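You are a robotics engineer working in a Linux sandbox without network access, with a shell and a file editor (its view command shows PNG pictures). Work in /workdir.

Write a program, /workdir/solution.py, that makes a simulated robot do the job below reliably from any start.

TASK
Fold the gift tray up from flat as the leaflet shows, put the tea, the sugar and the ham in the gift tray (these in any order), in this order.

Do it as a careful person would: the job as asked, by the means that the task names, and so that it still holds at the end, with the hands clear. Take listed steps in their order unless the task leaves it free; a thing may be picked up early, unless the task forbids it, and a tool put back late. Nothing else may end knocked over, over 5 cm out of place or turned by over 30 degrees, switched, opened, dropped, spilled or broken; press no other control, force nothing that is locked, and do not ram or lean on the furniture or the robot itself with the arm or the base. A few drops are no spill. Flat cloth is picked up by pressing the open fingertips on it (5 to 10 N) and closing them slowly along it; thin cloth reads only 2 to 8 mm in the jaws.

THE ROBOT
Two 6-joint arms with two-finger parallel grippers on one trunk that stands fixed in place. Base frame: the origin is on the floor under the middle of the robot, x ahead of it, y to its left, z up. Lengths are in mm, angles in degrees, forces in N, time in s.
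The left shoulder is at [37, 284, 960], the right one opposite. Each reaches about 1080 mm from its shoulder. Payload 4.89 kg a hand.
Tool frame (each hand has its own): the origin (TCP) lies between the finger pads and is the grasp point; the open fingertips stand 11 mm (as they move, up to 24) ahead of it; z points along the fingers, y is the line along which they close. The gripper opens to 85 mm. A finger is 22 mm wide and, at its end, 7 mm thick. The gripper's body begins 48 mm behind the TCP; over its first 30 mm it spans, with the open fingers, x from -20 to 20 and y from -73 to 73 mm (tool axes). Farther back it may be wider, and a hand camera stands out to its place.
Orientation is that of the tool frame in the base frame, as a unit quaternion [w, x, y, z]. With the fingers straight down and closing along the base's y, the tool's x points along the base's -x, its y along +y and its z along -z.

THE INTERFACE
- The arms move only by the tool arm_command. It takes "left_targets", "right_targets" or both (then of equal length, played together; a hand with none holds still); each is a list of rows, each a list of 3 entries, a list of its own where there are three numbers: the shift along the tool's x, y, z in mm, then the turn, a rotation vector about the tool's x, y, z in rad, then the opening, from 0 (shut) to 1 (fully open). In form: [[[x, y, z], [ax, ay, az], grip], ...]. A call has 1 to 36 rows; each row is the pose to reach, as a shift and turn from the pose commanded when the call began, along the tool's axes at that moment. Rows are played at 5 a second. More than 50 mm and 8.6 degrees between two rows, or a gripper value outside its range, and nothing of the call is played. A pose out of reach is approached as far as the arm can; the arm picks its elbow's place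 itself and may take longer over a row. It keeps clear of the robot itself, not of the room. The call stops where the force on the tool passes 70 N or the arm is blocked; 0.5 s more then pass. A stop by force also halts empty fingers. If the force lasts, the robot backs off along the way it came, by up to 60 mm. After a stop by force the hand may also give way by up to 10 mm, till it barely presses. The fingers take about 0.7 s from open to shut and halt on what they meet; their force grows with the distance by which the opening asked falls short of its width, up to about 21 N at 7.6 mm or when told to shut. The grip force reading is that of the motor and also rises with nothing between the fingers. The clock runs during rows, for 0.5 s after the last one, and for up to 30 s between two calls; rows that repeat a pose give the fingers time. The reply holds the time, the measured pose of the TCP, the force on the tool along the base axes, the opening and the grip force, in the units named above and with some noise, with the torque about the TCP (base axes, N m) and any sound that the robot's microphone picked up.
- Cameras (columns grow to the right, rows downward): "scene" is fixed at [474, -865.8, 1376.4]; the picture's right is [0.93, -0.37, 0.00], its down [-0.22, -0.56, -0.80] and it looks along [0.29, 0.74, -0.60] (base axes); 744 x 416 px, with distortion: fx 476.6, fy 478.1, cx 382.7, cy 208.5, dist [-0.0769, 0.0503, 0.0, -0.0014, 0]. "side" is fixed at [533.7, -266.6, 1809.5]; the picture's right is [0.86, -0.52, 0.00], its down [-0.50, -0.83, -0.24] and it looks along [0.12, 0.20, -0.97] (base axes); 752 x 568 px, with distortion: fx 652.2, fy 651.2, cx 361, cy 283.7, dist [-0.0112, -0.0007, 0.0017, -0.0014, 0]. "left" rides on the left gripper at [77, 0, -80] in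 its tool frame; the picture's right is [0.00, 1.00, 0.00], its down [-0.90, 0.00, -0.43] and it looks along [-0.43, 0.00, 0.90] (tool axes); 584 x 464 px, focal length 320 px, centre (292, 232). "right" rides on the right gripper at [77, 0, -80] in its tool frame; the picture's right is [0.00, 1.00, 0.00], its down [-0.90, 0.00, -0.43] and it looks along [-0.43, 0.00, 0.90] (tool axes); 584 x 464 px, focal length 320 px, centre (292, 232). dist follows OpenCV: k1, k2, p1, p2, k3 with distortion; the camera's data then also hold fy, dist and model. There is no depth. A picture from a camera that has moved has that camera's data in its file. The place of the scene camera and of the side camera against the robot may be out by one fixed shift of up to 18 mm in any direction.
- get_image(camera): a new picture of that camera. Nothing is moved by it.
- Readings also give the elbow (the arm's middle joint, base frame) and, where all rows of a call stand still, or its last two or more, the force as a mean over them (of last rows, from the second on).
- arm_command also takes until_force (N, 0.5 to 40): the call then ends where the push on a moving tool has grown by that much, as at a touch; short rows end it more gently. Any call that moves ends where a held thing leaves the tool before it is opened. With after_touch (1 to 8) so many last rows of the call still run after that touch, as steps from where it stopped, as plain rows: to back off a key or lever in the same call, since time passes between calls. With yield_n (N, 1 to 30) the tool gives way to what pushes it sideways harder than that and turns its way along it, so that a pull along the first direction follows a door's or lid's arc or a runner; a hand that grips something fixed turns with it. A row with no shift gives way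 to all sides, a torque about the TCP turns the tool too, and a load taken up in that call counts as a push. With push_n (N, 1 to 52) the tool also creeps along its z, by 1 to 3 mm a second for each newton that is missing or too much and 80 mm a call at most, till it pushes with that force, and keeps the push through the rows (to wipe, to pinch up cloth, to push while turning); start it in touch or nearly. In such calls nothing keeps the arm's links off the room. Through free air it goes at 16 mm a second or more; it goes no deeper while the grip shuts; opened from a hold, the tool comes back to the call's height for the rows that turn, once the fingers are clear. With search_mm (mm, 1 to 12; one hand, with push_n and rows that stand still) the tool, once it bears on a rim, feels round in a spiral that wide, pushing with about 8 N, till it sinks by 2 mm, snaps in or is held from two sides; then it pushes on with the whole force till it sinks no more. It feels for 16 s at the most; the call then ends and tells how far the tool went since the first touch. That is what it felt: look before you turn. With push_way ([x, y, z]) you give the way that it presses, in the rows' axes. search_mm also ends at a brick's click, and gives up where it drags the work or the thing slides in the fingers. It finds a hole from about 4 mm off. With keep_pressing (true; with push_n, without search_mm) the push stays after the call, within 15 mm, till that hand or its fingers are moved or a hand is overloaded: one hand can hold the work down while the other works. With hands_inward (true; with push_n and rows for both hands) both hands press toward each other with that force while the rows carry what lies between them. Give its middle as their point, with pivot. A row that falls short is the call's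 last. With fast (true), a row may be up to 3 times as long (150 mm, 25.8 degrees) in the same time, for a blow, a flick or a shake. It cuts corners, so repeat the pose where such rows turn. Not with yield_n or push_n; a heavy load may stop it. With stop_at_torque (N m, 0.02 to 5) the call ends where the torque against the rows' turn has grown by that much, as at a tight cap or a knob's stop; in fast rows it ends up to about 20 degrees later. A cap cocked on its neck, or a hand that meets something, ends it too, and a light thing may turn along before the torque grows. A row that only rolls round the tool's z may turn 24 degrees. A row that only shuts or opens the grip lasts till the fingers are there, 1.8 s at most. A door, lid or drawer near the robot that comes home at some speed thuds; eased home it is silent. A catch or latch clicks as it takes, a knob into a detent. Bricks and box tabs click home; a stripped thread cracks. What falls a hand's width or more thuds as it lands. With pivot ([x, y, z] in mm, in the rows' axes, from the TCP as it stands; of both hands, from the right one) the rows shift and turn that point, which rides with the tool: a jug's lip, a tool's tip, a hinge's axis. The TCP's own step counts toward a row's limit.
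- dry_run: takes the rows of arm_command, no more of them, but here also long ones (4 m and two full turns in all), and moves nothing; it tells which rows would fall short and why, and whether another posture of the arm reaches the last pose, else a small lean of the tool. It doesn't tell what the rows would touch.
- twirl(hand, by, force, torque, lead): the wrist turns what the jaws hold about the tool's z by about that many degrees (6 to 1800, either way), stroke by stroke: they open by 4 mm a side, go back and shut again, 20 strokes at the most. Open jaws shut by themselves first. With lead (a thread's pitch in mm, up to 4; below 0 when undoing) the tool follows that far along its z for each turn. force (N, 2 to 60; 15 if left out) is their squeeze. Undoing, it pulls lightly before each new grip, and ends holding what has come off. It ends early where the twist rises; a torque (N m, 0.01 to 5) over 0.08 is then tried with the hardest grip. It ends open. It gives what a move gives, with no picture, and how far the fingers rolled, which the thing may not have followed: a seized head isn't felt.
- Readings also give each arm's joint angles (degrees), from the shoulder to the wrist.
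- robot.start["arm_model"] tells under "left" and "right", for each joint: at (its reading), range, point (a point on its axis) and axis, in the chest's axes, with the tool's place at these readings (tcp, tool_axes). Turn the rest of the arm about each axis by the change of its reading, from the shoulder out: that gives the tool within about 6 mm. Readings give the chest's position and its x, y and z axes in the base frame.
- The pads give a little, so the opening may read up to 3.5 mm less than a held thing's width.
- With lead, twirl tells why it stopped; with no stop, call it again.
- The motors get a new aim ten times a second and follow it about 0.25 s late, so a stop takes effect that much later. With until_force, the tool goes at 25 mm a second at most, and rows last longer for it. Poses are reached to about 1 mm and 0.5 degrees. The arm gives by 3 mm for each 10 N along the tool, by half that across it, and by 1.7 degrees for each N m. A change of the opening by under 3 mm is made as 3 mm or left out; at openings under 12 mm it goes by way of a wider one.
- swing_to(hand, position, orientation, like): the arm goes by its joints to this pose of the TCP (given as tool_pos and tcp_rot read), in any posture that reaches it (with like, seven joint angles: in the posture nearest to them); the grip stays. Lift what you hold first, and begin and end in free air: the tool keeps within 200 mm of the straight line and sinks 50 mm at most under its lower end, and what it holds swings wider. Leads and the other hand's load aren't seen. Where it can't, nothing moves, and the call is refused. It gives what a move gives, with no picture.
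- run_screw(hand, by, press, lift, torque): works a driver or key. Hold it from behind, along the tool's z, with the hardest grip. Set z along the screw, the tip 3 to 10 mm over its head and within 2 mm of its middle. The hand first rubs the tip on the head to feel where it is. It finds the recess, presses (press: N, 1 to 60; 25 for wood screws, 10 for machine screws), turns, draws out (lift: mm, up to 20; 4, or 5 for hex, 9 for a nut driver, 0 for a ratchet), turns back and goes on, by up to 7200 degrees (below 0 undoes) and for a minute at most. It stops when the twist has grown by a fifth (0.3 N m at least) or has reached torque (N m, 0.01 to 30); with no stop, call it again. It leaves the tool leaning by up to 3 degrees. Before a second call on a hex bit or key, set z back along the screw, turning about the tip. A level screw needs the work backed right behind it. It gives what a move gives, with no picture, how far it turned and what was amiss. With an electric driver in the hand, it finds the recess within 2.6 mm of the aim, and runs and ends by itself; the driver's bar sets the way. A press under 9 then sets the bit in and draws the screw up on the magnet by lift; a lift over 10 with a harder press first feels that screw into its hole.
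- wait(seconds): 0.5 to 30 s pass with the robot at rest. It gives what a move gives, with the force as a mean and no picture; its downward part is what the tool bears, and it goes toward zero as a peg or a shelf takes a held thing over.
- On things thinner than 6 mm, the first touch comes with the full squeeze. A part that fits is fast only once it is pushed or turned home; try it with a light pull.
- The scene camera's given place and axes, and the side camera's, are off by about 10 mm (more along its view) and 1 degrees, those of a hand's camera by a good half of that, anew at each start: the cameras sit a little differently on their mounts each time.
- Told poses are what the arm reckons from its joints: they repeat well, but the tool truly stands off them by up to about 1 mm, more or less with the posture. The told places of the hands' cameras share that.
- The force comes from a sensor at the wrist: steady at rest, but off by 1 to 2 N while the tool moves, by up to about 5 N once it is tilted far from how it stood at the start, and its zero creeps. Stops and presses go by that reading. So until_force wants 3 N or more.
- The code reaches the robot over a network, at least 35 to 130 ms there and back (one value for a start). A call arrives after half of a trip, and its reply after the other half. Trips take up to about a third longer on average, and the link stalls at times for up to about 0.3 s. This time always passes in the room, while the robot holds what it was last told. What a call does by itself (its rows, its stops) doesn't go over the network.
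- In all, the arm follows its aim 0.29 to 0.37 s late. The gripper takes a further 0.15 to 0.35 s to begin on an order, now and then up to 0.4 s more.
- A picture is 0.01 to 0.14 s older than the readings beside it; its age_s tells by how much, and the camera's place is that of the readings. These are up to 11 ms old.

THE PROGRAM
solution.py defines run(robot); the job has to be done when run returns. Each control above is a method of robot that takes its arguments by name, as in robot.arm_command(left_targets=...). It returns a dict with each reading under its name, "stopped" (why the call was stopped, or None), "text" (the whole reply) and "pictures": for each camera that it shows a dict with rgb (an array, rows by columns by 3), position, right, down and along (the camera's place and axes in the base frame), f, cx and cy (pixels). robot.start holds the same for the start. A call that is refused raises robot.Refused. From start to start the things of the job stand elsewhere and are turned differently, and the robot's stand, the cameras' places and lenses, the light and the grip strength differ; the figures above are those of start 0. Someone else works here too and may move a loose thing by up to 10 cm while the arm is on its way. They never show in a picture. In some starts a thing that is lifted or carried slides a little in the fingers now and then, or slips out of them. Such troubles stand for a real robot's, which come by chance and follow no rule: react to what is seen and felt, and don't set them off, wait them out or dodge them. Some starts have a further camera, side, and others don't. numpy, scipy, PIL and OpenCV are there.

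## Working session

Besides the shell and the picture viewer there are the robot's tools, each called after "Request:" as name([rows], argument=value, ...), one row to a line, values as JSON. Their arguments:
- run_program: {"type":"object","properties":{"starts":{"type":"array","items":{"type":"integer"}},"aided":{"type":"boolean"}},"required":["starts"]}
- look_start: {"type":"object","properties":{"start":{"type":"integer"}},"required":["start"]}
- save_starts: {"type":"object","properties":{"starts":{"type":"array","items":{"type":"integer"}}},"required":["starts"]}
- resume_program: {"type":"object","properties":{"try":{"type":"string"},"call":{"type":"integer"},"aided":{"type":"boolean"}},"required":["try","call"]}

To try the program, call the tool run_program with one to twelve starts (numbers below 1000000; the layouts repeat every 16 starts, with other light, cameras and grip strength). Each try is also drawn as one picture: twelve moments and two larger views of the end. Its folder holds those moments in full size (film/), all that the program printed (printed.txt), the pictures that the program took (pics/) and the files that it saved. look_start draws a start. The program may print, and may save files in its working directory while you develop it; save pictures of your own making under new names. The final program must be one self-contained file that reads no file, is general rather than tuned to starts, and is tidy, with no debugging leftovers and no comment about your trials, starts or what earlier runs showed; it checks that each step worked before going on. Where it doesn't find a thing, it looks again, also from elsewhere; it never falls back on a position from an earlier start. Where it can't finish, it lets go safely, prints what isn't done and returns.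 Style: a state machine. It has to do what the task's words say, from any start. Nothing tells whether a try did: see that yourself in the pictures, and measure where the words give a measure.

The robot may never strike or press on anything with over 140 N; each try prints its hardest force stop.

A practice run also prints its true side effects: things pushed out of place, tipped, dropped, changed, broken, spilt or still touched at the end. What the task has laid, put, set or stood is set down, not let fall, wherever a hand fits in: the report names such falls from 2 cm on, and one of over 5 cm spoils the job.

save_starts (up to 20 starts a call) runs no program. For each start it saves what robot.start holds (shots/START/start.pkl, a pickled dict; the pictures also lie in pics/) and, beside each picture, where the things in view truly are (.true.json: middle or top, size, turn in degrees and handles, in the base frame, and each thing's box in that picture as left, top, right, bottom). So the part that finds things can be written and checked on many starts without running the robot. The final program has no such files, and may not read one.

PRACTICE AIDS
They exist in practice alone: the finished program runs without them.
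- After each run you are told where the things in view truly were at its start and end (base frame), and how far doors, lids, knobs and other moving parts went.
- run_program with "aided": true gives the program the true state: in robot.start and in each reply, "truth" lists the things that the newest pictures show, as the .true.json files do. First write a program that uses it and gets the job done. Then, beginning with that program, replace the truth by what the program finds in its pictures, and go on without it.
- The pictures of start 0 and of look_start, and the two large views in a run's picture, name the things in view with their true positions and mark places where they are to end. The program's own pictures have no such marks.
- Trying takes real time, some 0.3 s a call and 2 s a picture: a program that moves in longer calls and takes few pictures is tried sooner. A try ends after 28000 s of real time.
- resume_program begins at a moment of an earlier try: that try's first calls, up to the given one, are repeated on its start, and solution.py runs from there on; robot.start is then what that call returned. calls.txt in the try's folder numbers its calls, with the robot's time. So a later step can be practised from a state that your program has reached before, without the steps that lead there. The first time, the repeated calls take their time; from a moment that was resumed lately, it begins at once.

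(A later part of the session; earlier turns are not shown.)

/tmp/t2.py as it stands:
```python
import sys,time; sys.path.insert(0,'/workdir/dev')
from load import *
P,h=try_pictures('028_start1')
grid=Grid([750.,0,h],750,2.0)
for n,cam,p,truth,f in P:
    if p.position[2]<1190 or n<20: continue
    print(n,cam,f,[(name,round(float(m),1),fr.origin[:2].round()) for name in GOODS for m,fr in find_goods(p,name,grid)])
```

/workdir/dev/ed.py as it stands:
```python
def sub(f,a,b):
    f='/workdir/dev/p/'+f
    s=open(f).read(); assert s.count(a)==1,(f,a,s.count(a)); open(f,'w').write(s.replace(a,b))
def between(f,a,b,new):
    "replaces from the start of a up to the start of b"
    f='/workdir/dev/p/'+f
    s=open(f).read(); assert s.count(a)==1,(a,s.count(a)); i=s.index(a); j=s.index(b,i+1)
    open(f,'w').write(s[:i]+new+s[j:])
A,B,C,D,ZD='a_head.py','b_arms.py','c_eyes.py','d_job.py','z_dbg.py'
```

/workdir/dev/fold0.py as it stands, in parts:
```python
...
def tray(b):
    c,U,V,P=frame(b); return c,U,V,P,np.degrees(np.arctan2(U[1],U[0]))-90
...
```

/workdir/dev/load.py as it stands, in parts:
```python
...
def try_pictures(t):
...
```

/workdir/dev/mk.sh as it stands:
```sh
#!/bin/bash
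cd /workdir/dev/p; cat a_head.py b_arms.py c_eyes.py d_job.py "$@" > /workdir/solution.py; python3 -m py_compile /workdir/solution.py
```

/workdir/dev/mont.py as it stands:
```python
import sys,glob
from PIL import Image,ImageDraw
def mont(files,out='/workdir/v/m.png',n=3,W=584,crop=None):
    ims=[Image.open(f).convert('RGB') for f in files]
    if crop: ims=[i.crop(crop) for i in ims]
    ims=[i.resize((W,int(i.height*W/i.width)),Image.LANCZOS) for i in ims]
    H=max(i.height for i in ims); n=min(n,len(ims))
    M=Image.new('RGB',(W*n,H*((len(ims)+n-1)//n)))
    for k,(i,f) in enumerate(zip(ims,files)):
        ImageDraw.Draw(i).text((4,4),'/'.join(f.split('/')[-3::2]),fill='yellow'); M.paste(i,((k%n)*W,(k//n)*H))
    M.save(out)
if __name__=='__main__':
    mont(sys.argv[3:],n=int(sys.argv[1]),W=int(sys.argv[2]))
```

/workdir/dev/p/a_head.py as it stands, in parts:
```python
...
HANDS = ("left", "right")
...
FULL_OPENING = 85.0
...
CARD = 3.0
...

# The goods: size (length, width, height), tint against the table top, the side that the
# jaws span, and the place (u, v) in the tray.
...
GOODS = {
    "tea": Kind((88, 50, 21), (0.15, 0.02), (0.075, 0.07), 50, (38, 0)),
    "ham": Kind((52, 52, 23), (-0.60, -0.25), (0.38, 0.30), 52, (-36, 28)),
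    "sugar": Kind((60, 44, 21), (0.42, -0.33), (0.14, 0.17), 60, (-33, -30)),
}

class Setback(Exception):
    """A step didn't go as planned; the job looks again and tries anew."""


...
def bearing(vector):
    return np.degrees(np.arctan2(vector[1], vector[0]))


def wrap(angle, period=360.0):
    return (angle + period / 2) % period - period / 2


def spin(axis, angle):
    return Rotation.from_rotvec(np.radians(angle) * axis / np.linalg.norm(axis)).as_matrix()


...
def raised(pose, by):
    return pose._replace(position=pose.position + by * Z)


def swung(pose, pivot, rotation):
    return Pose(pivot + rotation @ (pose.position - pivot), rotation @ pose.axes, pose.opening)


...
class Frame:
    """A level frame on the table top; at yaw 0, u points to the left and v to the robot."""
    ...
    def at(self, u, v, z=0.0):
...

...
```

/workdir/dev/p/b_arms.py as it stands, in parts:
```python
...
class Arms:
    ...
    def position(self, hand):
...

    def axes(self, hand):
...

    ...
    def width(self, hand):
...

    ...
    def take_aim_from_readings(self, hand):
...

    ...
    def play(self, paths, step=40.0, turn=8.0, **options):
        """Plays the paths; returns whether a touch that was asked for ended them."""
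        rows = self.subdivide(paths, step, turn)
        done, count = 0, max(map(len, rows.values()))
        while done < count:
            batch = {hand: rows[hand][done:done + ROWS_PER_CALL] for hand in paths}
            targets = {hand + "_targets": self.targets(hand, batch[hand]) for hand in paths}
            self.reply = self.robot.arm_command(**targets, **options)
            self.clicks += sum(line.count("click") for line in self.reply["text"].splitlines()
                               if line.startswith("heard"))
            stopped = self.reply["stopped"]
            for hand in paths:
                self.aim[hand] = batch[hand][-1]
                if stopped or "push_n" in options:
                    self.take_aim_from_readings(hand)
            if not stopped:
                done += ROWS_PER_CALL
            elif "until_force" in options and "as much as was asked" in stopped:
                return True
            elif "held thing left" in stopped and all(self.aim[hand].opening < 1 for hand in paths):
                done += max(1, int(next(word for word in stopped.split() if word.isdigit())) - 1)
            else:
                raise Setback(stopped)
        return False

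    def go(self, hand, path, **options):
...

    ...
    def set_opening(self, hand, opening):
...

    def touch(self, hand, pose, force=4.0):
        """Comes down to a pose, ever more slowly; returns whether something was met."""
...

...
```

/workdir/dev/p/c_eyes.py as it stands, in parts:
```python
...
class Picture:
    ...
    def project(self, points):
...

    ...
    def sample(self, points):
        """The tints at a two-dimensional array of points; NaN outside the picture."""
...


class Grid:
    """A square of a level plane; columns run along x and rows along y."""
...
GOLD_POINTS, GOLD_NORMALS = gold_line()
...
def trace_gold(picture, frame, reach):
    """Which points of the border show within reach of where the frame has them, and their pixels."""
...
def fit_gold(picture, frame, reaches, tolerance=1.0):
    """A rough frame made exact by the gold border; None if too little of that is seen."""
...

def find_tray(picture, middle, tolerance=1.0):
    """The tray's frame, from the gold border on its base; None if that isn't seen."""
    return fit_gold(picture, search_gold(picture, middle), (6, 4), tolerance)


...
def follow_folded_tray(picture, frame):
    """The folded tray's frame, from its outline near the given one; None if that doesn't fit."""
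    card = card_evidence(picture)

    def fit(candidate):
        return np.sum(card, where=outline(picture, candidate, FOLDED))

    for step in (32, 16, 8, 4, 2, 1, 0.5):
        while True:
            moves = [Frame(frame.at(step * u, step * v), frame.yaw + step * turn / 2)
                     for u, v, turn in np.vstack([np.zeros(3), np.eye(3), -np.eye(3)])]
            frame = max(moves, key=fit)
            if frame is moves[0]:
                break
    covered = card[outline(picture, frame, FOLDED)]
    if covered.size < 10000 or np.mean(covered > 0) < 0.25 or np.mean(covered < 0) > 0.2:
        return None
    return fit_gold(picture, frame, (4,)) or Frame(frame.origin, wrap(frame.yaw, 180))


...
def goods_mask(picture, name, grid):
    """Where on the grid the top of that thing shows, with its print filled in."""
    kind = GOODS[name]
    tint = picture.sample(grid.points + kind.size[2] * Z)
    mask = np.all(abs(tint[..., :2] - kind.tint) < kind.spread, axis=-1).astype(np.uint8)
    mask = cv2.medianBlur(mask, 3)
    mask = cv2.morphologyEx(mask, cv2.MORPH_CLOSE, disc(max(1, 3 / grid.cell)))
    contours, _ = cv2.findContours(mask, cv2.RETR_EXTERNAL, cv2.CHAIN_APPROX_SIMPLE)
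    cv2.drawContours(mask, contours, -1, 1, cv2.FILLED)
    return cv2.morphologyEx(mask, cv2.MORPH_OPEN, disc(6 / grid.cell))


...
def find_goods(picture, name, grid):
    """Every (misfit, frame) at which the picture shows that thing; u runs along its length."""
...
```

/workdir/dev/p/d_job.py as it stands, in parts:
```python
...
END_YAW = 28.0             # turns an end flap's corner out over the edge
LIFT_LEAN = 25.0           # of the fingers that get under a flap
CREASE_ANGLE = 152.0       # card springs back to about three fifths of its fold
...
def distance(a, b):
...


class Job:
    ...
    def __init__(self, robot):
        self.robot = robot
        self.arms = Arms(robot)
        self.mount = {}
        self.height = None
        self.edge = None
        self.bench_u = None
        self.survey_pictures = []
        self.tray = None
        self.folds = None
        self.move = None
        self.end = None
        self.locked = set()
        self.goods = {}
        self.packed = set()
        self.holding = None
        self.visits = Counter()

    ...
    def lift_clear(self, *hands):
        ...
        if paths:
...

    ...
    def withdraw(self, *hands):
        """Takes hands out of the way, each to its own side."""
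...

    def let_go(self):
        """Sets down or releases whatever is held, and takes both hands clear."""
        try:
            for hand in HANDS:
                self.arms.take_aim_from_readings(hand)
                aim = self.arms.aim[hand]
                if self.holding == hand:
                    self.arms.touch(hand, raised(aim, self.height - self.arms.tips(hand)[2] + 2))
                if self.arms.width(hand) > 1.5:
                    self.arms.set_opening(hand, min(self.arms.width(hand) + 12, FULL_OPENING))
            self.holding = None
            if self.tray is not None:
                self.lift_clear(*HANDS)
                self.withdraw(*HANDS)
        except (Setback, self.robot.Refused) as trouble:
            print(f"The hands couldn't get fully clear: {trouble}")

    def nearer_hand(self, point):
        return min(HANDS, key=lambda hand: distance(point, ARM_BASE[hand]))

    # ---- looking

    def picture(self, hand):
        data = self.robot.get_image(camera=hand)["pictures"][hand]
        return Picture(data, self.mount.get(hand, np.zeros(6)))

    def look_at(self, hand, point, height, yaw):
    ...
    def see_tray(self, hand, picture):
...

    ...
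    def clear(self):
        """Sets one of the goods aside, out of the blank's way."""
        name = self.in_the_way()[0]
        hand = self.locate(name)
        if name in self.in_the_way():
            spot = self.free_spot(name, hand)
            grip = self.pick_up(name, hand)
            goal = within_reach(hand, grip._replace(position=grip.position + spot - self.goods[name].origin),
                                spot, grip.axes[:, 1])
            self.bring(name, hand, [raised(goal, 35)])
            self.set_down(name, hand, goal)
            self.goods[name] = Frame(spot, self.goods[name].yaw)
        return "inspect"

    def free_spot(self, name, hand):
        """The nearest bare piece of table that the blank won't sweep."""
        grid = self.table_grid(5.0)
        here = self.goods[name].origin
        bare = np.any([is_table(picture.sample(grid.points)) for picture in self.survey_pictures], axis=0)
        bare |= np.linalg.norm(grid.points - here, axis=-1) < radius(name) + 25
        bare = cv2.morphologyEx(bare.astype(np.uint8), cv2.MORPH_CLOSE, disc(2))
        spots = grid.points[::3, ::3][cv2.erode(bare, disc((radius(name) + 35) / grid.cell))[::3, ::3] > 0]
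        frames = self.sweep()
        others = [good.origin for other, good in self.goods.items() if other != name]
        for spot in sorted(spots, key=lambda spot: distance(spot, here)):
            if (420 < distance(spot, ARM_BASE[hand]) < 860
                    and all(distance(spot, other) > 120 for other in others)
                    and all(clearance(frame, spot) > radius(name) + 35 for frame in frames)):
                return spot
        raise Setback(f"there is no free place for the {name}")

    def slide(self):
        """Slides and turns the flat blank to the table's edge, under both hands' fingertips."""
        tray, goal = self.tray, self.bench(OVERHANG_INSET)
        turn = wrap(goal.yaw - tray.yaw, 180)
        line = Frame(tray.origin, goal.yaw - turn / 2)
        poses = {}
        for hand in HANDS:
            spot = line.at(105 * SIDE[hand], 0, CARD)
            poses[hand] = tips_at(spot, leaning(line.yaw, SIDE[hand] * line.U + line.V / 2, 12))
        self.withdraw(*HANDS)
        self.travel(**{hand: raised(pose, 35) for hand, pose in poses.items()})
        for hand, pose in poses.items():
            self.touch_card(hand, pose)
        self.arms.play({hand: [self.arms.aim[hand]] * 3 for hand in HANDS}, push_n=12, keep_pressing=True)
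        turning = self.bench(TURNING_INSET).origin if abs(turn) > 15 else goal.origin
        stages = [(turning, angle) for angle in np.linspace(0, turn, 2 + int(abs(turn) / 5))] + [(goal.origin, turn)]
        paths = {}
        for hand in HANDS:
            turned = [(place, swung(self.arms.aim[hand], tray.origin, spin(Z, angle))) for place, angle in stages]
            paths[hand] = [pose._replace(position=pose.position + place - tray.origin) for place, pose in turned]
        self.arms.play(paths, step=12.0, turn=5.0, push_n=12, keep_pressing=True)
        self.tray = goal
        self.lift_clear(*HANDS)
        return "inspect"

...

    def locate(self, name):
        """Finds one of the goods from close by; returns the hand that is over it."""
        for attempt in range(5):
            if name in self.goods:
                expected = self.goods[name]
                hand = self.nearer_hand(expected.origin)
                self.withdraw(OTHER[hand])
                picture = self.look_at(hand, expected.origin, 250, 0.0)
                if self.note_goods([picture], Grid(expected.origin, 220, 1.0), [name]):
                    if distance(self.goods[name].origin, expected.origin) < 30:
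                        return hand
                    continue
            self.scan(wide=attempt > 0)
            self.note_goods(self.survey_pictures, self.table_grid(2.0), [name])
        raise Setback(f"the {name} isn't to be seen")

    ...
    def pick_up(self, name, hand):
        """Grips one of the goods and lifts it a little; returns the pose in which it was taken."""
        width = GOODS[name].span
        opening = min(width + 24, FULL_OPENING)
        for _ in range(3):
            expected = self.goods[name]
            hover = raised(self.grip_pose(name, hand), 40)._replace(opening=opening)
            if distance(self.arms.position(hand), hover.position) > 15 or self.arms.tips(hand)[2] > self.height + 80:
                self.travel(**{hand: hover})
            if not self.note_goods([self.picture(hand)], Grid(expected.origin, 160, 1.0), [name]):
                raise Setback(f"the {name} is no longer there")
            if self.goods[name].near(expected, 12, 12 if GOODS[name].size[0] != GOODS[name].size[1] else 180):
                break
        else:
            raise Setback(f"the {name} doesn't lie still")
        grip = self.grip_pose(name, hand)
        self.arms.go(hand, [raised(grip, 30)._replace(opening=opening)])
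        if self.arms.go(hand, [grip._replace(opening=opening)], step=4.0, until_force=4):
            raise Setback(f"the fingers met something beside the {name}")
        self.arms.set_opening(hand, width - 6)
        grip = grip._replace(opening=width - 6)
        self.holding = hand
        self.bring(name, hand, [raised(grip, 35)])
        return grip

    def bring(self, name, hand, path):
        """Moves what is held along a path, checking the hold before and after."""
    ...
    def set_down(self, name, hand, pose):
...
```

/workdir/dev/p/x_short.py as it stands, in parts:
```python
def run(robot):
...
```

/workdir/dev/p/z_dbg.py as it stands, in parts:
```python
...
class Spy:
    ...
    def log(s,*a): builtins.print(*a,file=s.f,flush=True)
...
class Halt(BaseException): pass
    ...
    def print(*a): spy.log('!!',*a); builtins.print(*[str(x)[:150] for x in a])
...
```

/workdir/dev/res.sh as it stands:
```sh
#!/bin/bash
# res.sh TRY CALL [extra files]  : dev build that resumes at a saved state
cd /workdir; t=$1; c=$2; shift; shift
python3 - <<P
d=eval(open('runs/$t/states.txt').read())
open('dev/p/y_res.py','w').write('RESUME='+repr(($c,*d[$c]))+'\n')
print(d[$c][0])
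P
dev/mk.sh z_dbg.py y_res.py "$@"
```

Request:
run_program(starts=[12], aided=true)

```text
start 12: the program ran to its end; ended at 10 s after 3 calls; force stops 0; side effects: none; picture: runs/032_start12/film.png
truly, at the start (base frame, mm): gift tray middle [563.0, 30.0, 741.0], turned 131.0 degrees; tea middle [655.0, 265.0, 750.0], turned -101.0 degrees; gift tray inside top [560.0, 28.0, 743.0], turned 131.0 degrees; sugar middle [641.0, -466.0, 750.0], turned 132.0 degrees; ham middle [546.0, -450.0, 751.0], turned 121.0 degrees; gift tray right front ear middle [545.0, 193.0, 741.0], turned to 0.0 degrees (shut 90.0, open 0.0); gift tray front wall middle [634.0, 92.0, 741.0], turned to 0.0 degrees (shut 90.0, open 0.0); gift tray right outer wall middle [474.0, 133.0, 741.0], turned to 0.0 degrees (shut 90.0, open 0.0); gift tray left back ear middle [581.0, -132.0, 741.0], turned to 0.0 degrees (shut 90.0, open 0.0); gift tray right wall top middle [454.0, 156.0, 741.0], turned to 0.0 degrees (shut 90.0, open 0.0); gift tray right inner wall middle [434.0, 179.0, 741.0], turned to 0.0 degrees (shut 90.0, open 0.0); gift tray left front ear middle [721.0, -11.0, 741.0], turned to 0.0 degrees (shut 90.0, open 0.0); gift tray right back ear middle [405.0, 71.0, 741.0], turned to 0.0 degrees (shut 90.0, open 0.0); gift tray back wall middle [492.0, -31.0, 741.0], turned to 0.0 degrees (shut 90.0, open 0.0); gift tray left inner wall middle [692.0, -119.0, 741.0], turned to 0.0 degrees (shut 90.0, open 0.0); gift tray left wall top middle [672.0, -96.0, 741.0], turned to 0.0 degrees (shut 90.0, open 0.0)
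truly, at the end (base frame, mm): gift tray middle [563.0, 30.0, 741.0], turned 131.0 degrees; tea middle [655.0, 265.0, 750.0], turned -101.0 degrees; gift tray inside top [560.0, 28.0, 743.0], turned 131.0 degrees; sugar middle [641.0, -466.0, 750.0], turned 132.0 degrees; ham middle [546.0, -450.0, 751.0], turned 121.0 degrees; leaflet middle [1001.0, 48.0, 873.0], turned -91.0 degrees; gift tray left front ear middle [721.0, -11.0, 741.0], turned to 0.0 degrees (shut 90.0, open 0.0); gift tray left back ear middle [581.0, -132.0, 741.0], turned to 0.0 degrees (shut 90.0, open 0.0); gift tray front wall middle [634.0, 92.0, 741.0], turned to 0.0 degrees (shut 90.0, open 0.0); gift tray left inner wall middle [692.0, -119.0, 741.0], turned to 0.0 degrees (shut 90.0, open 0.0); gift tray left wall top middle [672.0, -96.0, 741.0], turned to 0.0 degrees (shut 90.0, open 0.0); gift tray left outer wall middle [652.0, -73.0, 741.0], turned to 0.0 degrees (shut 90.0, open 0.0); gift tray back wall middle [492.0, -31.0, 741.0], turned to 0.0 degrees (shut 90.0, open 0.0); gift tray right front ear middle [545.0, 193.0, 741.0], turned to 0.0 degrees (shut 90.0, open 0.0)
truly, parts that move: gift tray right front ear turns from 90 (shut) to 0 (open) degrees: 0 at the start, 0 to 0 on the way, 0 at the end; gift tray front wall turns from 90 (shut) to 0 (open) degrees: 0 at the start, 0 to 0 on the way, 0 at the end; gift tray right outer wall turns from 90 (shut) to 0 (open) degrees: 0 at the start, 0 to 0 on the way, 0 at the end; gift tray left back ear turns from 90 (shut) to 0 (open) degrees: 0 at the start, 0 to 0 on the way, 0 at the end; gift tray right wall top turns from 90 (shut) to 0 (open) degrees: 0 at the start, 0 to 0 on the way, 0 at the end; gift tray right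 inner wall turns from 90 (shut) to 0 (open) degrees: 0 at the start, 0 to 0 on the way, 0 at the end; gift tray left front ear turns from 90 (shut) to 0 (open) degrees: 0 at the start, 0 to 0 on the way, 0 at the end; gift tray right back ear turns from 90 (shut) to 0 (open) degrees: 0 at the start, 0 to 0 on the way, 0 at the end
: [146.2, 230.9, 1331.0]
left hand out of reach, approached as far as the arm can: row 11 (row 11: the arm would meet the robot's body; short by 18.0 mm and 0.0 degrees)
right_tool_pos: [519.6, -380.0, 973.7]
right_tcp_rot: [-0.001, 0.0, 1.0, 0.001]
right_ft_force: [0.0, -0.2, 0.2]
right_ft_torque: [0.04, 0.03, 0.02]
right_width: 0.0
right_gripper_force: 35.5
right_joint angles: [-11.9, -1.6, 0.0, 117.1, 115.4, 89.9, -11.9]
right_elbow: [50.0, -411.1, 1385.0]
left joints allow a turn about the tool's z of: [0.0, 0.0]
chest position: [-0.1, -0.1, 960.0]
chest axes: [[1.0, 0.0, 0.0], [0.0, 1.0, 0.0], [0.0, 0.0, 1.0]]
{'stopped': None, 't': 5.2, 'left_tool_pos': [257.0, 0.2, 782.8], 'left_tcp_rot': [0.301, -0.002, 0.954, 0.0], 'left_ft_force': [1.9, 0.9, -1.3], 'left_ft_torque': [-0.15, 0.12, 0.02], 'left_width': 0.0, 'left_gripper_force': 25.4, 'left_joint angles': [63.7, 29.3, 0.0, 136.1, 182.6, 120.9, 59.1], 'left_elbow': [146.2, 230.9, 1331.0], 'left hand out of reach, approached as far as the arm can': "row 11 (row 11: the arm would meet the robot's body; short by 18.0 mm and 0.0 degrees)", 'right_tool_pos': [519.6, -380.0, 973.7], 'right_tcp_rot': [-0.001, 0.0, 1.0, 0.001], 'right_ft_force': [0.0, -0.2, 0.2], 'right_ft_torque': [0.04, 0.03, 0.02], 'right_width': 0.0, 'right_gripper_force': 35.5, 'right_joint angles': [-11.9, -1.6, 0.0, 117.1, 115.4, 89.9, -11.9], 'right_elbow': [50.0, -411.1, 1385.0], "left joints allow a turn about the tool's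 z of": [0.0, 0.0], 'chest position': [-0.1, -0.1, 960.0], 'chest axes': [[1.0, 0.0, 0.0], [0.0, 1.0, 0.0], [0.0, 0.0, 1.0]]}
t: 10.1
left_tool_pos: [911.3, 147.4, 952.9]
left_tcp_rot: [0.002, 0.003, 1.0, -0.001]
left_ft_force: [-0.6, -0.5, -0.3]
left_ft_torque: [0.05, -0.09, 0.0]
left_width: 0.0
left_gripper_force: 25.4
left_joint angles: [9.1, 72.3, 0.0, 2.1, 74.7, 89.9, 8.7]
left_elbow: [459.2, 349.0, 1089.1]
left hand out of reach, approached as far as the arm can: row 19 (row 19: joint 3 at its end (1 is at the shoulder); short by 4.0 mm and 0.0 degrees)
right_tool_pos: [519.6, -379.9, 973.7]
right_tcp_rot: [-0.001, 0.0, 1.0, 0.001]
right_ft_force: [0.4, 0.5, -0.3]
right_ft_torque: [-0.06, 0.08, 0.01]
right_width: 0.0
right_gripper_force: 35.7
right_joint angles: [-11.9, -1.6, 0.0, 117.1, 115.4, 89.9, -11.9]
right_elbow: [50.0, -411.1, 1385.0]
left joints allow a turn about the tool's z of: [180.0, -160.0]
chest position: [-0.1, -0.1, 960.0]
chest axes: [[1.0, 0.0, 0.0], [0.0, 1.0, 0.0], [0.0, 0.0, 1.0]] None
```

```bash
cd /workdir; python3 - <<'E'
import sys; sys.path.insert(0,'/workdir/dev')
from ed import *
sub(B,'''            stopped = self.reply["stopped"]
''','''            stopped = self.reply["stopped"] or ("out of reach" in self.reply["text"] and "a pose is out of reach")
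''')
sub(D,'''        self.arms.play({hand: [self.arms.aim[hand]] * 3 for hand in HANDS}, push_n=12, keep_pressing=True)
''','''        self.arms.play({hand: [self.arms.aim[hand]] * 3 for hand in HANDS}, push_n=12, keep_pressing=True)
        if not shows_gold([self.picture(hand) for hand in HANDS], tray):
            raise Setback("the blank has moved")
''')
sub(C,'''def find_tray(picture, middle, tolerance=1.0):''','''def shows_gold(pictures, frame):
    """Whether close-up pictures show both the sides and the ends of the border where the frame has it."""
    normals = np.vstack([GOLD_NORMALS[trace_gold(picture, frame, 5)[0]] for picture in pictures])
    return np.count_nonzero(normals, axis=0).min() >= 10


def find_tray(picture, middle, tolerance=1.0):''')
E
cat > dev/p/x_t.py <<'E'
STOP_AT='inspect'
E
dev/res.sh 031_start12 $(grep -m1 "^>> slide" runs/031_start12/log.txt | grep -oE "[0-9]+") x_t.py; grep -m1 "^>> slide" runs/031_start12/log.txt
```

```text
slide
>> slide (after call 44)
```

Request:
resume_program(try="031_start12", call=44, aided=true)

```text
start 12: the program ran to its end; ended at 96 s after 10 calls; force stops 0; side effects: none; picture: runs/033_start12/film.png
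truly, at the start (base frame, mm): gift tray middle [563.0, 30.0, 741.0], turned 131.0 degrees; tea middle [655.0, 265.0, 750.0], turned -101.0 degrees; gift tray inside top [560.0, 28.0, 743.0], turned 131.0 degrees; sugar middle [641.0, -466.0, 750.0], turned 132.0 degrees; ham middle [546.0, -450.0, 751.0], turned 121.0 degrees; gift tray right front ear middle [545.0, 193.0, 741.0], turned to 0.0 degrees (shut 90.0, open 0.0); gift tray front wall middle [634.0, 92.0, 741.0], turned to 0.0 degrees (shut 90.0, open 0.0); gift tray right outer wall middle [474.0, 133.0, 741.0], turned to 0.0 degrees (shut 90.0, open 0.0); gift tray left back ear middle [581.0, -132.0, 741.0], turned to 0.0 degrees (shut 90.0, open 0.0); gift tray right wall top middle [454.0, 156.0, 741.0], turned to 0.0 degrees (shut 90.0, open 0.0); gift tray right inner wall middle [434.0, 179.0, 741.0], turned to 0.0 degrees (shut 90.0, open 0.0); gift tray left front ear middle [721.0, -11.0, 741.0], turned to 0.0 degrees (shut 90.0, open 0.0); gift tray right back ear middle [405.0, 71.0, 741.0], turned to 0.0 degrees (shut 90.0, open 0.0); gift tray back wall middle [492.0, -31.0, 741.0], turned to 0.0 degrees (shut 90.0, open 0.0); gift tray left inner wall middle [692.0, -119.0, 741.0], turned to 0.0 degrees (shut 90.0, open 0.0); gift tray left wall top middle [672.0, -96.0, 741.0], turned to 0.0 degrees (shut 90.0, open 0.0)
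truly, at the end (base frame, mm): gift tray middle [496.0, 3.0, 741.0], turned 98.0 degrees; tea middle [655.0, 265.0, 750.0], turned -101.0 degrees; gift tray inside top [492.0, 2.0, 743.0], turned 98.0 degrees; sugar middle [641.0, -466.0, 750.0], turned 132.0 degrees; ham middle [546.0, -450.0, 751.0], turned 121.0 degrees; gift tray right front ear middle [570.0, 149.0, 742.0], turned to 0.1 degrees (shut 90.0, open 0.0); gift tray left back ear middle [423.0, -143.0, 742.0], turned to 0.0 degrees (shut 90.0, open 0.0); gift tray left outer wall middle [515.0, -132.0, 742.0], turned to 0.0 degrees (shut 90.0, open 0.0); gift tray right outer wall middle [478.0, 138.0, 742.0], turned to 0.1 degrees (shut 90.0, open 0.0); gift tray left wall top middle [520.0, -162.0, 742.0], turned to 0.0 degrees (shut 90.0, open 0.0); gift tray right wall top middle [473.0, 168.0, 742.0], turned to 0.0 degrees (shut 90.0, open 0.0); gift tray front wall middle [590.0, 16.0, 742.0], turned to 0.1 degrees (shut 90.0, open 0.0); gift tray back wall middle [403.0, -10.0, 742.0], turned to 0.0 degrees (shut 90.0, open 0.0); gift tray left inner wall middle [524.0, -192.0, 742.0], turned to 0.0 degrees (shut 90.0, open 0.0); gift tray right inner wall middle [469.0, 198.0, 742.0], turned to 0.0 degrees (shut 90.0, open 0.0); gift tray left front ear middle [607.0, -117.0, 742.0], turned to 0.0 degrees (shut 90.0, open 0.0)
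truly, parts that move: gift tray right front ear turns from 90 (shut) to 0 (open) degrees: 0 at the start, 0 to 0.1 on the way, 0.1 at the end; gift tray front wall turns from 90 (shut) to 0 (open) degrees: 0 at the start, 0 to 0.1 on the way, 0.1 at the end; gift tray right outer wall turns from 90 (shut) to 0 (open) degrees: 0 at the start, 0 to 0.1 on the way, 0.1 at the end; gift tray left back ear turns from 90 (shut) to 0 (open) degrees: 0 at the start, 0 to 0 on the way, 0 at the end; gift tray right wall top turns from 90 (shut) to 0 (open) degrees: 0 at the start, 0 to 0 on the way, 0 at the end; gift tray right inner wall turns from 90 (shut) to 0 (open) degrees: 0 at the start, 0 to 0 on the way, 0 at the end; gift tray left front ear turns from 90 (shut) to 0 (open) degrees: 0 at the start, 0 to 0 on the way, 0 at the end; gift tray right back ear turns from 90 (shut) to 0 (open) degrees: 0 at the start, 0 to 0 on the way, 0 at the end
```

```bash
cd /workdir; cat > /tmp/t5.py <<'E'
import sys,time; sys.path.insert(0,'/workdir/dev')
from load import *
P,h=try_pictures('033_start12')
pics=[p for n,cam,p,tr,f in P]
print([f for *_,f in P])
for du,dv,dy in ((0,0,0),(3,0,0),(0,3,0),(10,0,0),(0,10,0),(30,0,0),(0,30,0),(0,0,6),(60,60,0),(0,100,0)):
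    f0=Frame([563.6,29.7,h],40.7); fr=Frame(f0.at(du,dv),40.7+dy)
    print(du,dv,dy,[np.count_nonzero(GOLD_NORMALS[trace_gold(p,fr,5)[0]],axis=0) for p in pics])
import subprocess; subprocess.run(['python3','dev/mont.py','2','500']+[f for *_,f in P])
E
python3 /tmp/t5.py
```

```text
['/workdir/runs/033_start12/pics/064_left.png', '/workdir/runs/033_start12/pics/065_right.png']
0 0 0 [array([20, 43]), array([10, 38])]
3 0 0 [array([20, 42]), array([10, 38])]
0 3 0 [array([20, 43]), array([10, 38])]
10 0 0 [array([ 6, 42]), array([ 0, 36])]
0 10 0 [array([19,  0]), array([10,  0])]
30 0 0 [array([ 0, 38]), array([ 3, 32])]
0 30 0 [array([15,  0]), array([10,  0])]
0 0 6 [array([19, 32]), array([ 8, 35])]
60 60 0 [array([0, 8]), array([0, 6])]
0 100 0 [array([ 0, 13]), array([ 0, 21])]
```

View /workdir/v/m.png

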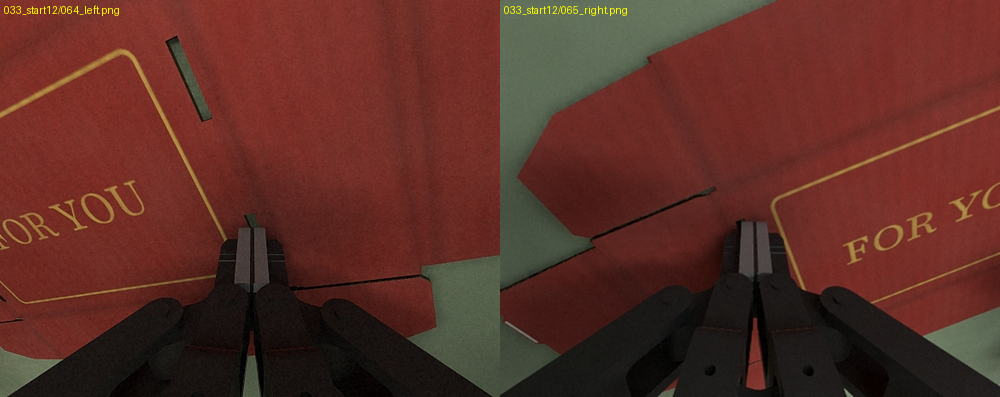

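```bash
cd /workdir; cat > /tmp/t6.py <<'E'
import sys,time; sys.path.insert(0,'/workdir/dev')
from load import *
fs=[]
for t in ('031_start12','031_start15','028_start8'):
    P,h=try_pictures(t)
    for n,cam,p,tr,f in P:
        if n<280: continue
        T=tr['gift tray']; c=np.array([*T['centre'][:2],h])
        if p.position[2]>h+230 or distance(p.position,c)>140: continue
        if 'gift tray left inner wall' in tr and tr['gift tray left inner wall']['now']<80: continue
        fs.append(f)
        res=[]
        for du,dv,dy in ((0,0,0),(20,20,5),(-50,30,-10),(80,0,0),(0,-80,0),(0,80,15),(-70,-70,20)):
            f0=Frame(c,wrap(T['yaw']-90,180)); fr=follow_folded_tray(p,Frame(f0.at(du,dv),f0.yaw+dy))
            res.append(None if fr is None else '%.0f/%.0f'%(distance(fr.origin,c),wrap(fr.yaw-f0.yaw,180)))
        print(t,n,cam,res)
import subprocess; subprocess.run(['python3','dev/mont.py','3','400']+fs[:6])
E
python3 /tmp/t6.py
```

```text
031_start12 309 left ['6/-0', '3/-1', '6/-0', '6/-0', '6/-0', '3/-1', '3/-1']
031_start12 329 right ['7/-0', '1/-0', '7/-0', '7/-0', '7/-0', '7/-0', '7/-0']
031_start12 345 right ['6/0', '6/0', '1/0', '6/0', '6/0', '1/-0', '6/0']
031_start15 318 left ['2/-0', '2/-0', '2/-0', '2/-0', '2/-0', '2/-0', '101/36']
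031_start15 336 right ['1/1', '1/1', '1/1', '1/1', '1/1', '1/1', '1/1']
031_start15 355 right ['5/1', '1/1', '1/1', '5/1', '5/1', '5/1', '5/1']
028_start8 353 left ['1/-1', '1/-1', '1/-1', '1/-1', '1/-1', '1/-1', '89/36']
028_start8 371 right ['1/-1', '1/-1', '1/-1', '1/-1', '1/-1', '1/-1', '1/-1']
028_start8 391 right ['1/-1', '1/-1', '1/-1', '1/-1', '1/-1', '1/-1', '1/-1']
```

View /workdir/v/m.png

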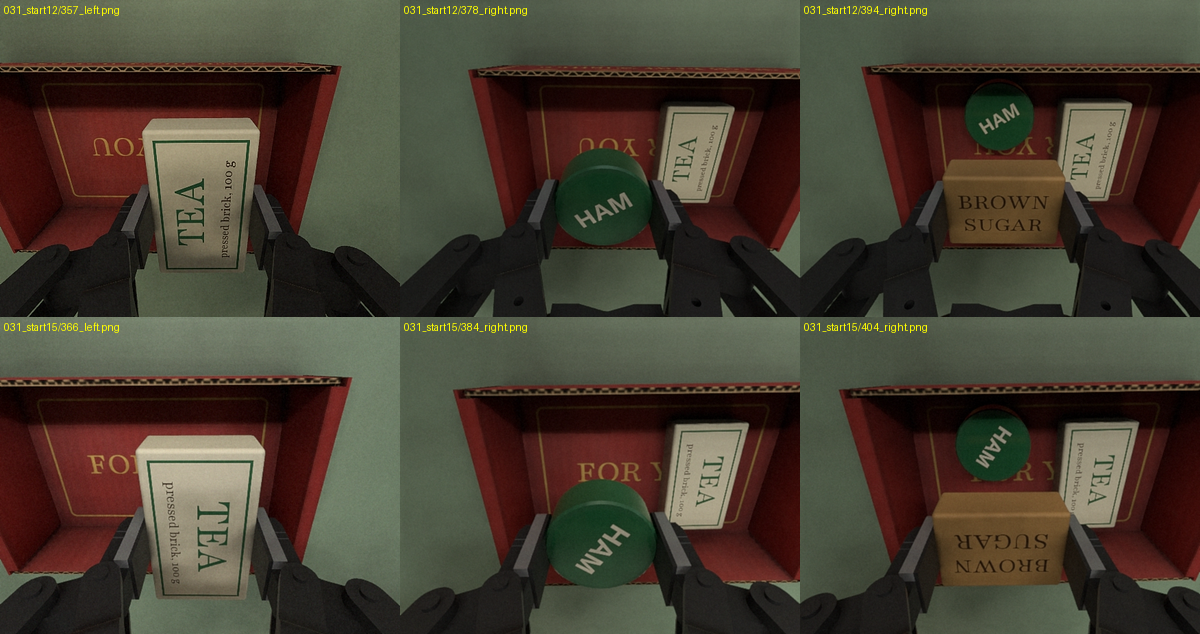

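```bash
cd /workdir; python3 - <<'E'
import sys; sys.path.insert(0,'/workdir/dev')
from ed import *
sub(C,"return fit_gold(picture, frame, (4,)) or","return fit_gold(picture, frame, (8, 4)) or")
sub(D,"        self.holding = None\n        self.visits","        self.held = None\n        self.visits")
between(D,'    def let_go(self):','    def nearer_hand','''    def let_go(self):
        """Puts back or releases whatever is held, and takes both hands clear."""
        try:
            for hand in HANDS:
                self.arms.take_aim_from_readings(hand)
            if self.held:
                self.put_back()
            for hand in HANDS:
                if self.arms.width(hand) > 1.5:
                    self.arms.set_opening(hand, min(self.arms.width(hand) + 9, FULL_OPENING))
            if self.tray is not None:
                self.lift_clear(*HANDS)
                self.withdraw(*HANDS)
        except (Setback, self.robot.Refused) as trouble:
            print(f"The hands couldn't get fully clear: {trouble}")

    def put_back(self):
        """Sets what is held down where it was taken from."""
        (hand, grip), self.held = self.held, None
        aim = self.arms.aim[hand]
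        if distance(aim.position, grip.position) > 20:
            rise = max(0.0, grip.position[2] + OVER_WALLS - aim.position[2])
            self.arms.go(hand, [raised(aim, rise), raised(grip, OVER_WALLS)], step=25.0, turn=6.0)
        self.arms.touch(hand, raised(grip, -5), force=3.5)

''')
sub(D,"LIFT_LEAN = 25.0 ","OVER_WALLS = 70.0          # lift of the goods on their way into the tray\nLIFT_LEAN = 25.0 ")
between(D,'''        grip = self.pick_up(name, hand)
        good = self.goods[name]''','    def locate(self, name):','''        grip = self.pick_up(name, hand)
        taken_from = self.goods[name].origin
        u, v = GOODS[name].place

        def bringing_to(spot):
            pose = swung(grip, taken_from, spin(Z, self.tray.yaw - bearing(grip.axes[:, 1]) + 90))
            return pose._replace(position=pose.position + spot - taken_from)

        # It travels low, and rises only as it nears the tray.
        share = max(0.0, 1 - 190 / distance(taken_from, self.tray.origin))
        near = grip._replace(position=grip.position + share * (self.tray.origin - taken_from))
        self.bring(name, hand, [raised(near, 35), raised(near, OVER_WALLS)])
        for _ in range(3):
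            expected, over = self.tray, self.tray.at(u, 0, CARD + OVER_WALLS)
            self.bring(name, hand, [bringing_to(over)])
            picture = self.picture(hand)
            found = self.see_tray(hand, picture)
            if found is None:
                raise Setback("the tray isn't under the hand")
            if found.near(expected, 10, 5):
                break
            self.tray = found
        else:
            raise Setback("the tray doesn't lie still")
        seen = find_goods(picture, name, Grid(over, 90, 1.0))
        slip = min(seen, key=lambda item: item[0])[1].origin - over if seen else np.zeros(3)
        spot = self.tray.at(u, v, CARD) - slip
        self.bring(name, hand, [bringing_to(spot + OVER_WALLS * Z)])
        self.set_down(name, hand, bringing_to(spot))
        self.goods[name] = Frame(self.tray.at(u, v), 0.0)
        return "inspect"

''')
sub(D,"        self.holding = hand\n","        self.held = hand, grip\n")
sub(D,'''                self.holding = None
                raise Setback(f"the {name} isn't held")''','''                self.held = None
                raise Setback(f"the {name} isn't held")''')
sub(D,'''        self.holding = None
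        self.lift_clear(hand)''','''        self.held = None
        self.lift_clear(hand)''')
E
grep -n holding dev/p/*.py | grep -v y_res
cat > /tmp/t7.py <<'E'
import sys,time; sys.path.insert(0,'/workdir/dev')
from load import *
for t,ns in (('031_start12',(309,329,345)),('031_start15',(318,336,355)),('028_start8',(353,371,391))):
    P,h=try_pictures(t)
    for n,cam,p,tr,f in P:
        if n not in ns: continue
        name=['tea','ham','sugar'][ns.index(n)]
        T=tr[name]; c=np.array([*T['centre'][:2],h+73])
        G=tr['gift tray']; g=np.array([*G['centre'][:2],h]); f0=Frame(g,wrap(G['yaw']-90,180)); fr=follow_folded_tray(p,f0)
        print(t,name,T['centre'],[(round(float(m),1),(fr.origin-c)[:2]) for m,fr in find_goods(p,name,Grid(c,90,1.0))],(fr.origin-g)[:2])
E
python3 /tmp/t7.py
```

```text
031_start12 tea [544.0, 38.0, 823.0] [] [ 0.6 -1.8]
031_start12 ham [543.0, -36.0, 823.0] [(2.9, array([-1.7, -0.3])), (2.9, array([-1.7, -0.3]))] [-0.5 -0.3]
031_start12 sugar [547.0, -33.0, 824.0] [(5.0, array([-0.6,  0.1]))] [-0.7 -0.4]
031_start15 tea [548.0, 39.0, 824.0] [] [ 0.3 -1.9]
031_start15 ham [549.0, -37.0, 822.0] [(3.7, array([-3.8, -0.6])), (3.7, array([-3.8, -0.6]))] [-1.2  0.6]
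031_start15 sugar [551.0, -32.0, 822.0] [(3.0, array([-1.9,  1. ]))] [-1.1  0.6]
028_start8 tea [695.0, 69.0, 823.0] [] [-0.8  0.4]
028_start8 ham [695.0, -4.0, 825.0] [(3.2, array([ 0.9, -0.7])), (3.2, array([ 0.9, -0.7]))] [0.7 0.1]
028_start8 sugar [692.0, 0.0, 821.0] [(4.0, array([-2.4,  1.5]))] [0.7 0.2]
```

```bash
cd /workdir; cat > /tmp/t8.py <<'E'
import sys,time; sys.path.insert(0,'/workdir/dev')
from load import *
ims=[]
for t,ns in (('031_start12',(309,)),('031_start15',(318,)),('028_start8',(353,))):
    P,h=try_pictures(t)
    for n,cam,p,tr,f in P:
        if n not in ns: continue
        T=tr['tea']; c=np.array([*T['centre'][:2],h+73]); g=Grid(c,90,1.0)
        m=goods_mask(p,'tea',g)
        px=p.project(g.points+21*Z).astype(np.float32)
        im=cv2.remap(cv2.imread(f),px[...,0],px[...,1],cv2.INTER_LINEAR)
        for cc in cv2.findContours(m,cv2.RETR_EXTERNAL,cv2.CHAIN_APPROX_SIMPLE)[0]: print(cv2.minAreaRect(cc)); cv2.drawContours(im,[cc],-1,(255,0,255),1)
        ims.append(cv2.resize(im,None,fx=2,fy=2))
cv2.imwrite('v/m.png',np.hstack(ims))
E
python3 /tmp/t8.py
```

```text
((167.5, 174.5), (9.0, 23.0), 90.0)
((89.0, 92.5), (73.0, 92.0), 90.0)
((145.1441192626953, 150.12649536132812), (30.66394805908203, 50.04328155517578), 67.83365631103516)
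((89.5, 95.0), (84.0, 95.0), 90.0)
((123.50001525878906, 50.000003814697266), (12.020814895629883, 12.020814895629883), 45.0)
((157.0, 140.00001525878906), (42.03807067871094, 28.621667861938477), 26.56505012512207)
((87.0, 87.0), (84.0, 94.0), 90.0)
((148.00001525878906, 37.000003814697266), (11.31370735168457, 11.31370735168457), 45.0)
```

View /workdir/v/m.png

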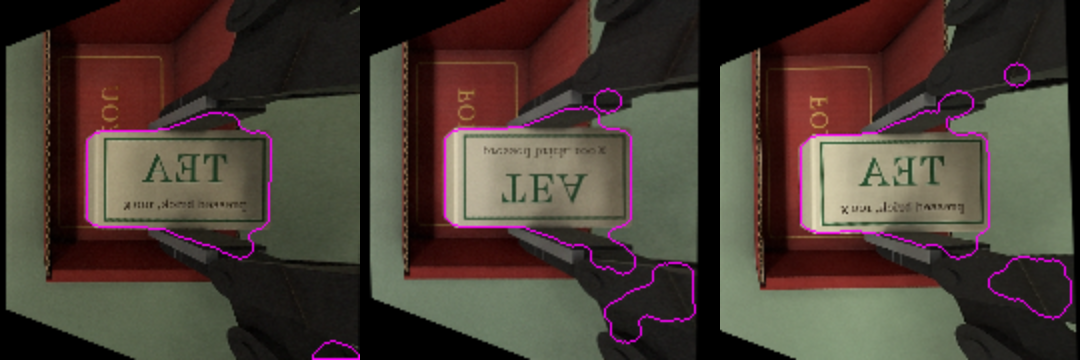

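```bash
cd /workdir; cat > /tmp/t9.py <<'E'
import sys,time; sys.path.insert(0,'/workdir/dev')
from load import *
for t in ('031_start12','031_start15','028_start8','028_start1','028_start10'):
    P,h=try_pictures(t); out={k:[] for k in GOODS}
    for n,cam,p,tr,f in P:
        for name in GOODS:
            if name not in tr: continue
            T=tr[name]; c=np.array(T['centre'],float)+10*Z
            g=Grid(c,16,2.0); s=p.sample(g.points); k=GOODS[name]
            m=np.all(abs(s[...,:2]-k.tint)<k.spread,axis=-1)
            if m.mean()>0.5: out[name].append(np.percentile(s[...,2][m],30))
    print(t,{k:np.percentile(v,[0,5,50,100]).round(2).tolist() for k,v in out.items() if v})
E
python3 /tmp/t9.py
```

```text
031_start12 {'tea': [0.11, 0.23, 0.31, 0.44], 'ham': [-0.59, -0.59, -0.56, -0.36], 'sugar': [-0.51, -0.5, -0.26, -0.21]}
031_start15 {'tea': [0.08, 0.11, 0.28, 0.52], 'ham': [-0.69, -0.68, -0.47, -0.4], 'sugar': [-0.41, -0.37, -0.24, -0.12]}
028_start8 {'tea': [0.04, 0.17, 0.24, 0.34], 'ham': [-0.63, -0.54, -0.45, -0.38], 'sugar': [-0.64, -0.45, -0.19, -0.06]}
028_start1 {'tea': [-1.78, -1.76, 0.29, 0.43], 'ham': [-0.52, -0.52, -0.48, -0.38], 'sugar': [-0.53, -0.44, -0.42, -0.21]}
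028_start10 {'tea': [-1.72, -1.63, 0.24, 0.42], 'ham': [-0.52, -0.51, -0.44, -0.39], 'sugar': [-0.4, -0.4, -0.33, -0.26]}
```

```bash
cd /workdir; python3 - <<'E'
import sys; sys.path.insert(0,'/workdir/dev')
from ed import *
between(A,'# The goods: size','class Setback','''# The goods: size (length, width, height), tint and least brightness against the table top,
# the side that the jaws span, and the place (u, v) in the tray.
Kind = namedtuple("Kind", "size tint spread darkest span place")
GOODS = {
    "tea": Kind((88, 50, 21), (0.15, 0.02), (0.075, 0.07), -0.35, 50, (38, 0)),
    "ham": Kind((52, 52, 23), (-0.60, -0.25), (0.38, 0.30), -1.4, 52, (-36, 28)),
    "sugar": Kind((60, 44, 21), (0.42, -0.33), (0.14, 0.17), -1.2, 60, (-33, -30)),
}


''')
sub(C,'''    mask = np.all(abs(tint[..., :2] - kind.tint) < kind.spread, axis=-1).astype(np.uint8)
    mask = cv2.medianBlur(mask, 3)
''','''    mask = np.all(abs(tint[..., :2] - kind.tint) < kind.spread, axis=-1) & (tint[..., 2] > kind.darkest)
    mask = cv2.medianBlur(mask.astype(np.uint8), 3)
''')
E
python3 /tmp/t7.py; python3 /tmp/t2.py; dev/mk.sh z_dbg.py
cat > dev/sum.sh <<'E'
#!/bin/bash
# sum.sh TRY... : states in order, setbacks
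for t in "$@"; do t=$(basename $t); echo "$t: $(grep -E '^>>' /workdir/runs/$t/log.txt | awk '$2!="inspect"{printf "%s@%d ",$2,$5}')"; grep -E "^!!|Traceback|Error" /workdir/runs/$t/log.txt | grep -v "is folded, and" | cut -c1-170; done
E
chmod +x dev/sum.sh
```

```text
031_start12 tea [544.0, 38.0, 823.0] [(0.3, array([ 1.3, -0.5]))] [ 0.6 -1.8]
031_start12 ham [543.0, -36.0, 823.0] [(2.9, array([-1.7, -0.3])), (2.9, array([-1.7, -0.3]))] [-0.5 -0.3]
031_start12 sugar [547.0, -33.0, 824.0] [(2.9, array([-0.9, -1. ]))] [-0.7 -0.4]
031_start15 tea [548.0, 39.0, 824.0] [(1.4, array([ 0.8, -2. ]))] [ 0.3 -1.9]
031_start15 ham [549.0, -37.0, 822.0] [(3.7, array([-3.8, -0.6])), (3.7, array([-3.8, -0.6]))] [-1.2  0.6]
031_start15 sugar [551.0, -32.0, 822.0] [(0.8, array([-1.9, -0.5]))] [-1.1  0.6]
028_start8 tea [695.0, 69.0, 823.0] [(1.4, array([-0.2,  1.5]))] [-0.8  0.4]
028_start8 ham [695.0, -4.0, 825.0] [(3.2, array([ 0.9, -0.7])), (3.2, array([ 0.9, -0.7]))] [0.7 0.1]
028_start8 sugar [692.0, 0.0, 821.0] [(1.8, array([-2.4, -0. ]))] [0.7 0.2]
99 left /workdir/runs/028_start1/pics/120_left.png [('tea', 3.8, array([597., 268.]))]
100 right /workdir/runs/028_start1/pics/122_right.png [('ham', 0.6, array([ 735., -376.])), ('ham', 0.6, array([ 735., -376.])), ('sugar', 0.8, array([ 823., -351.]))]
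102 left /workdir/runs/028_start1/pics/124_left.png [('tea', 3.1, array([598., 264.]))]
103 right /workdir/runs/028_start1/pics/125_right.png [('tea', 3.5, array([1236.,  345.])), ('ham', 0.6, array([ 734., -378.])), ('ham', 0.6, array([ 734., -378.])), ('sugar', 0.6, array([ 822., -352.]))]
```

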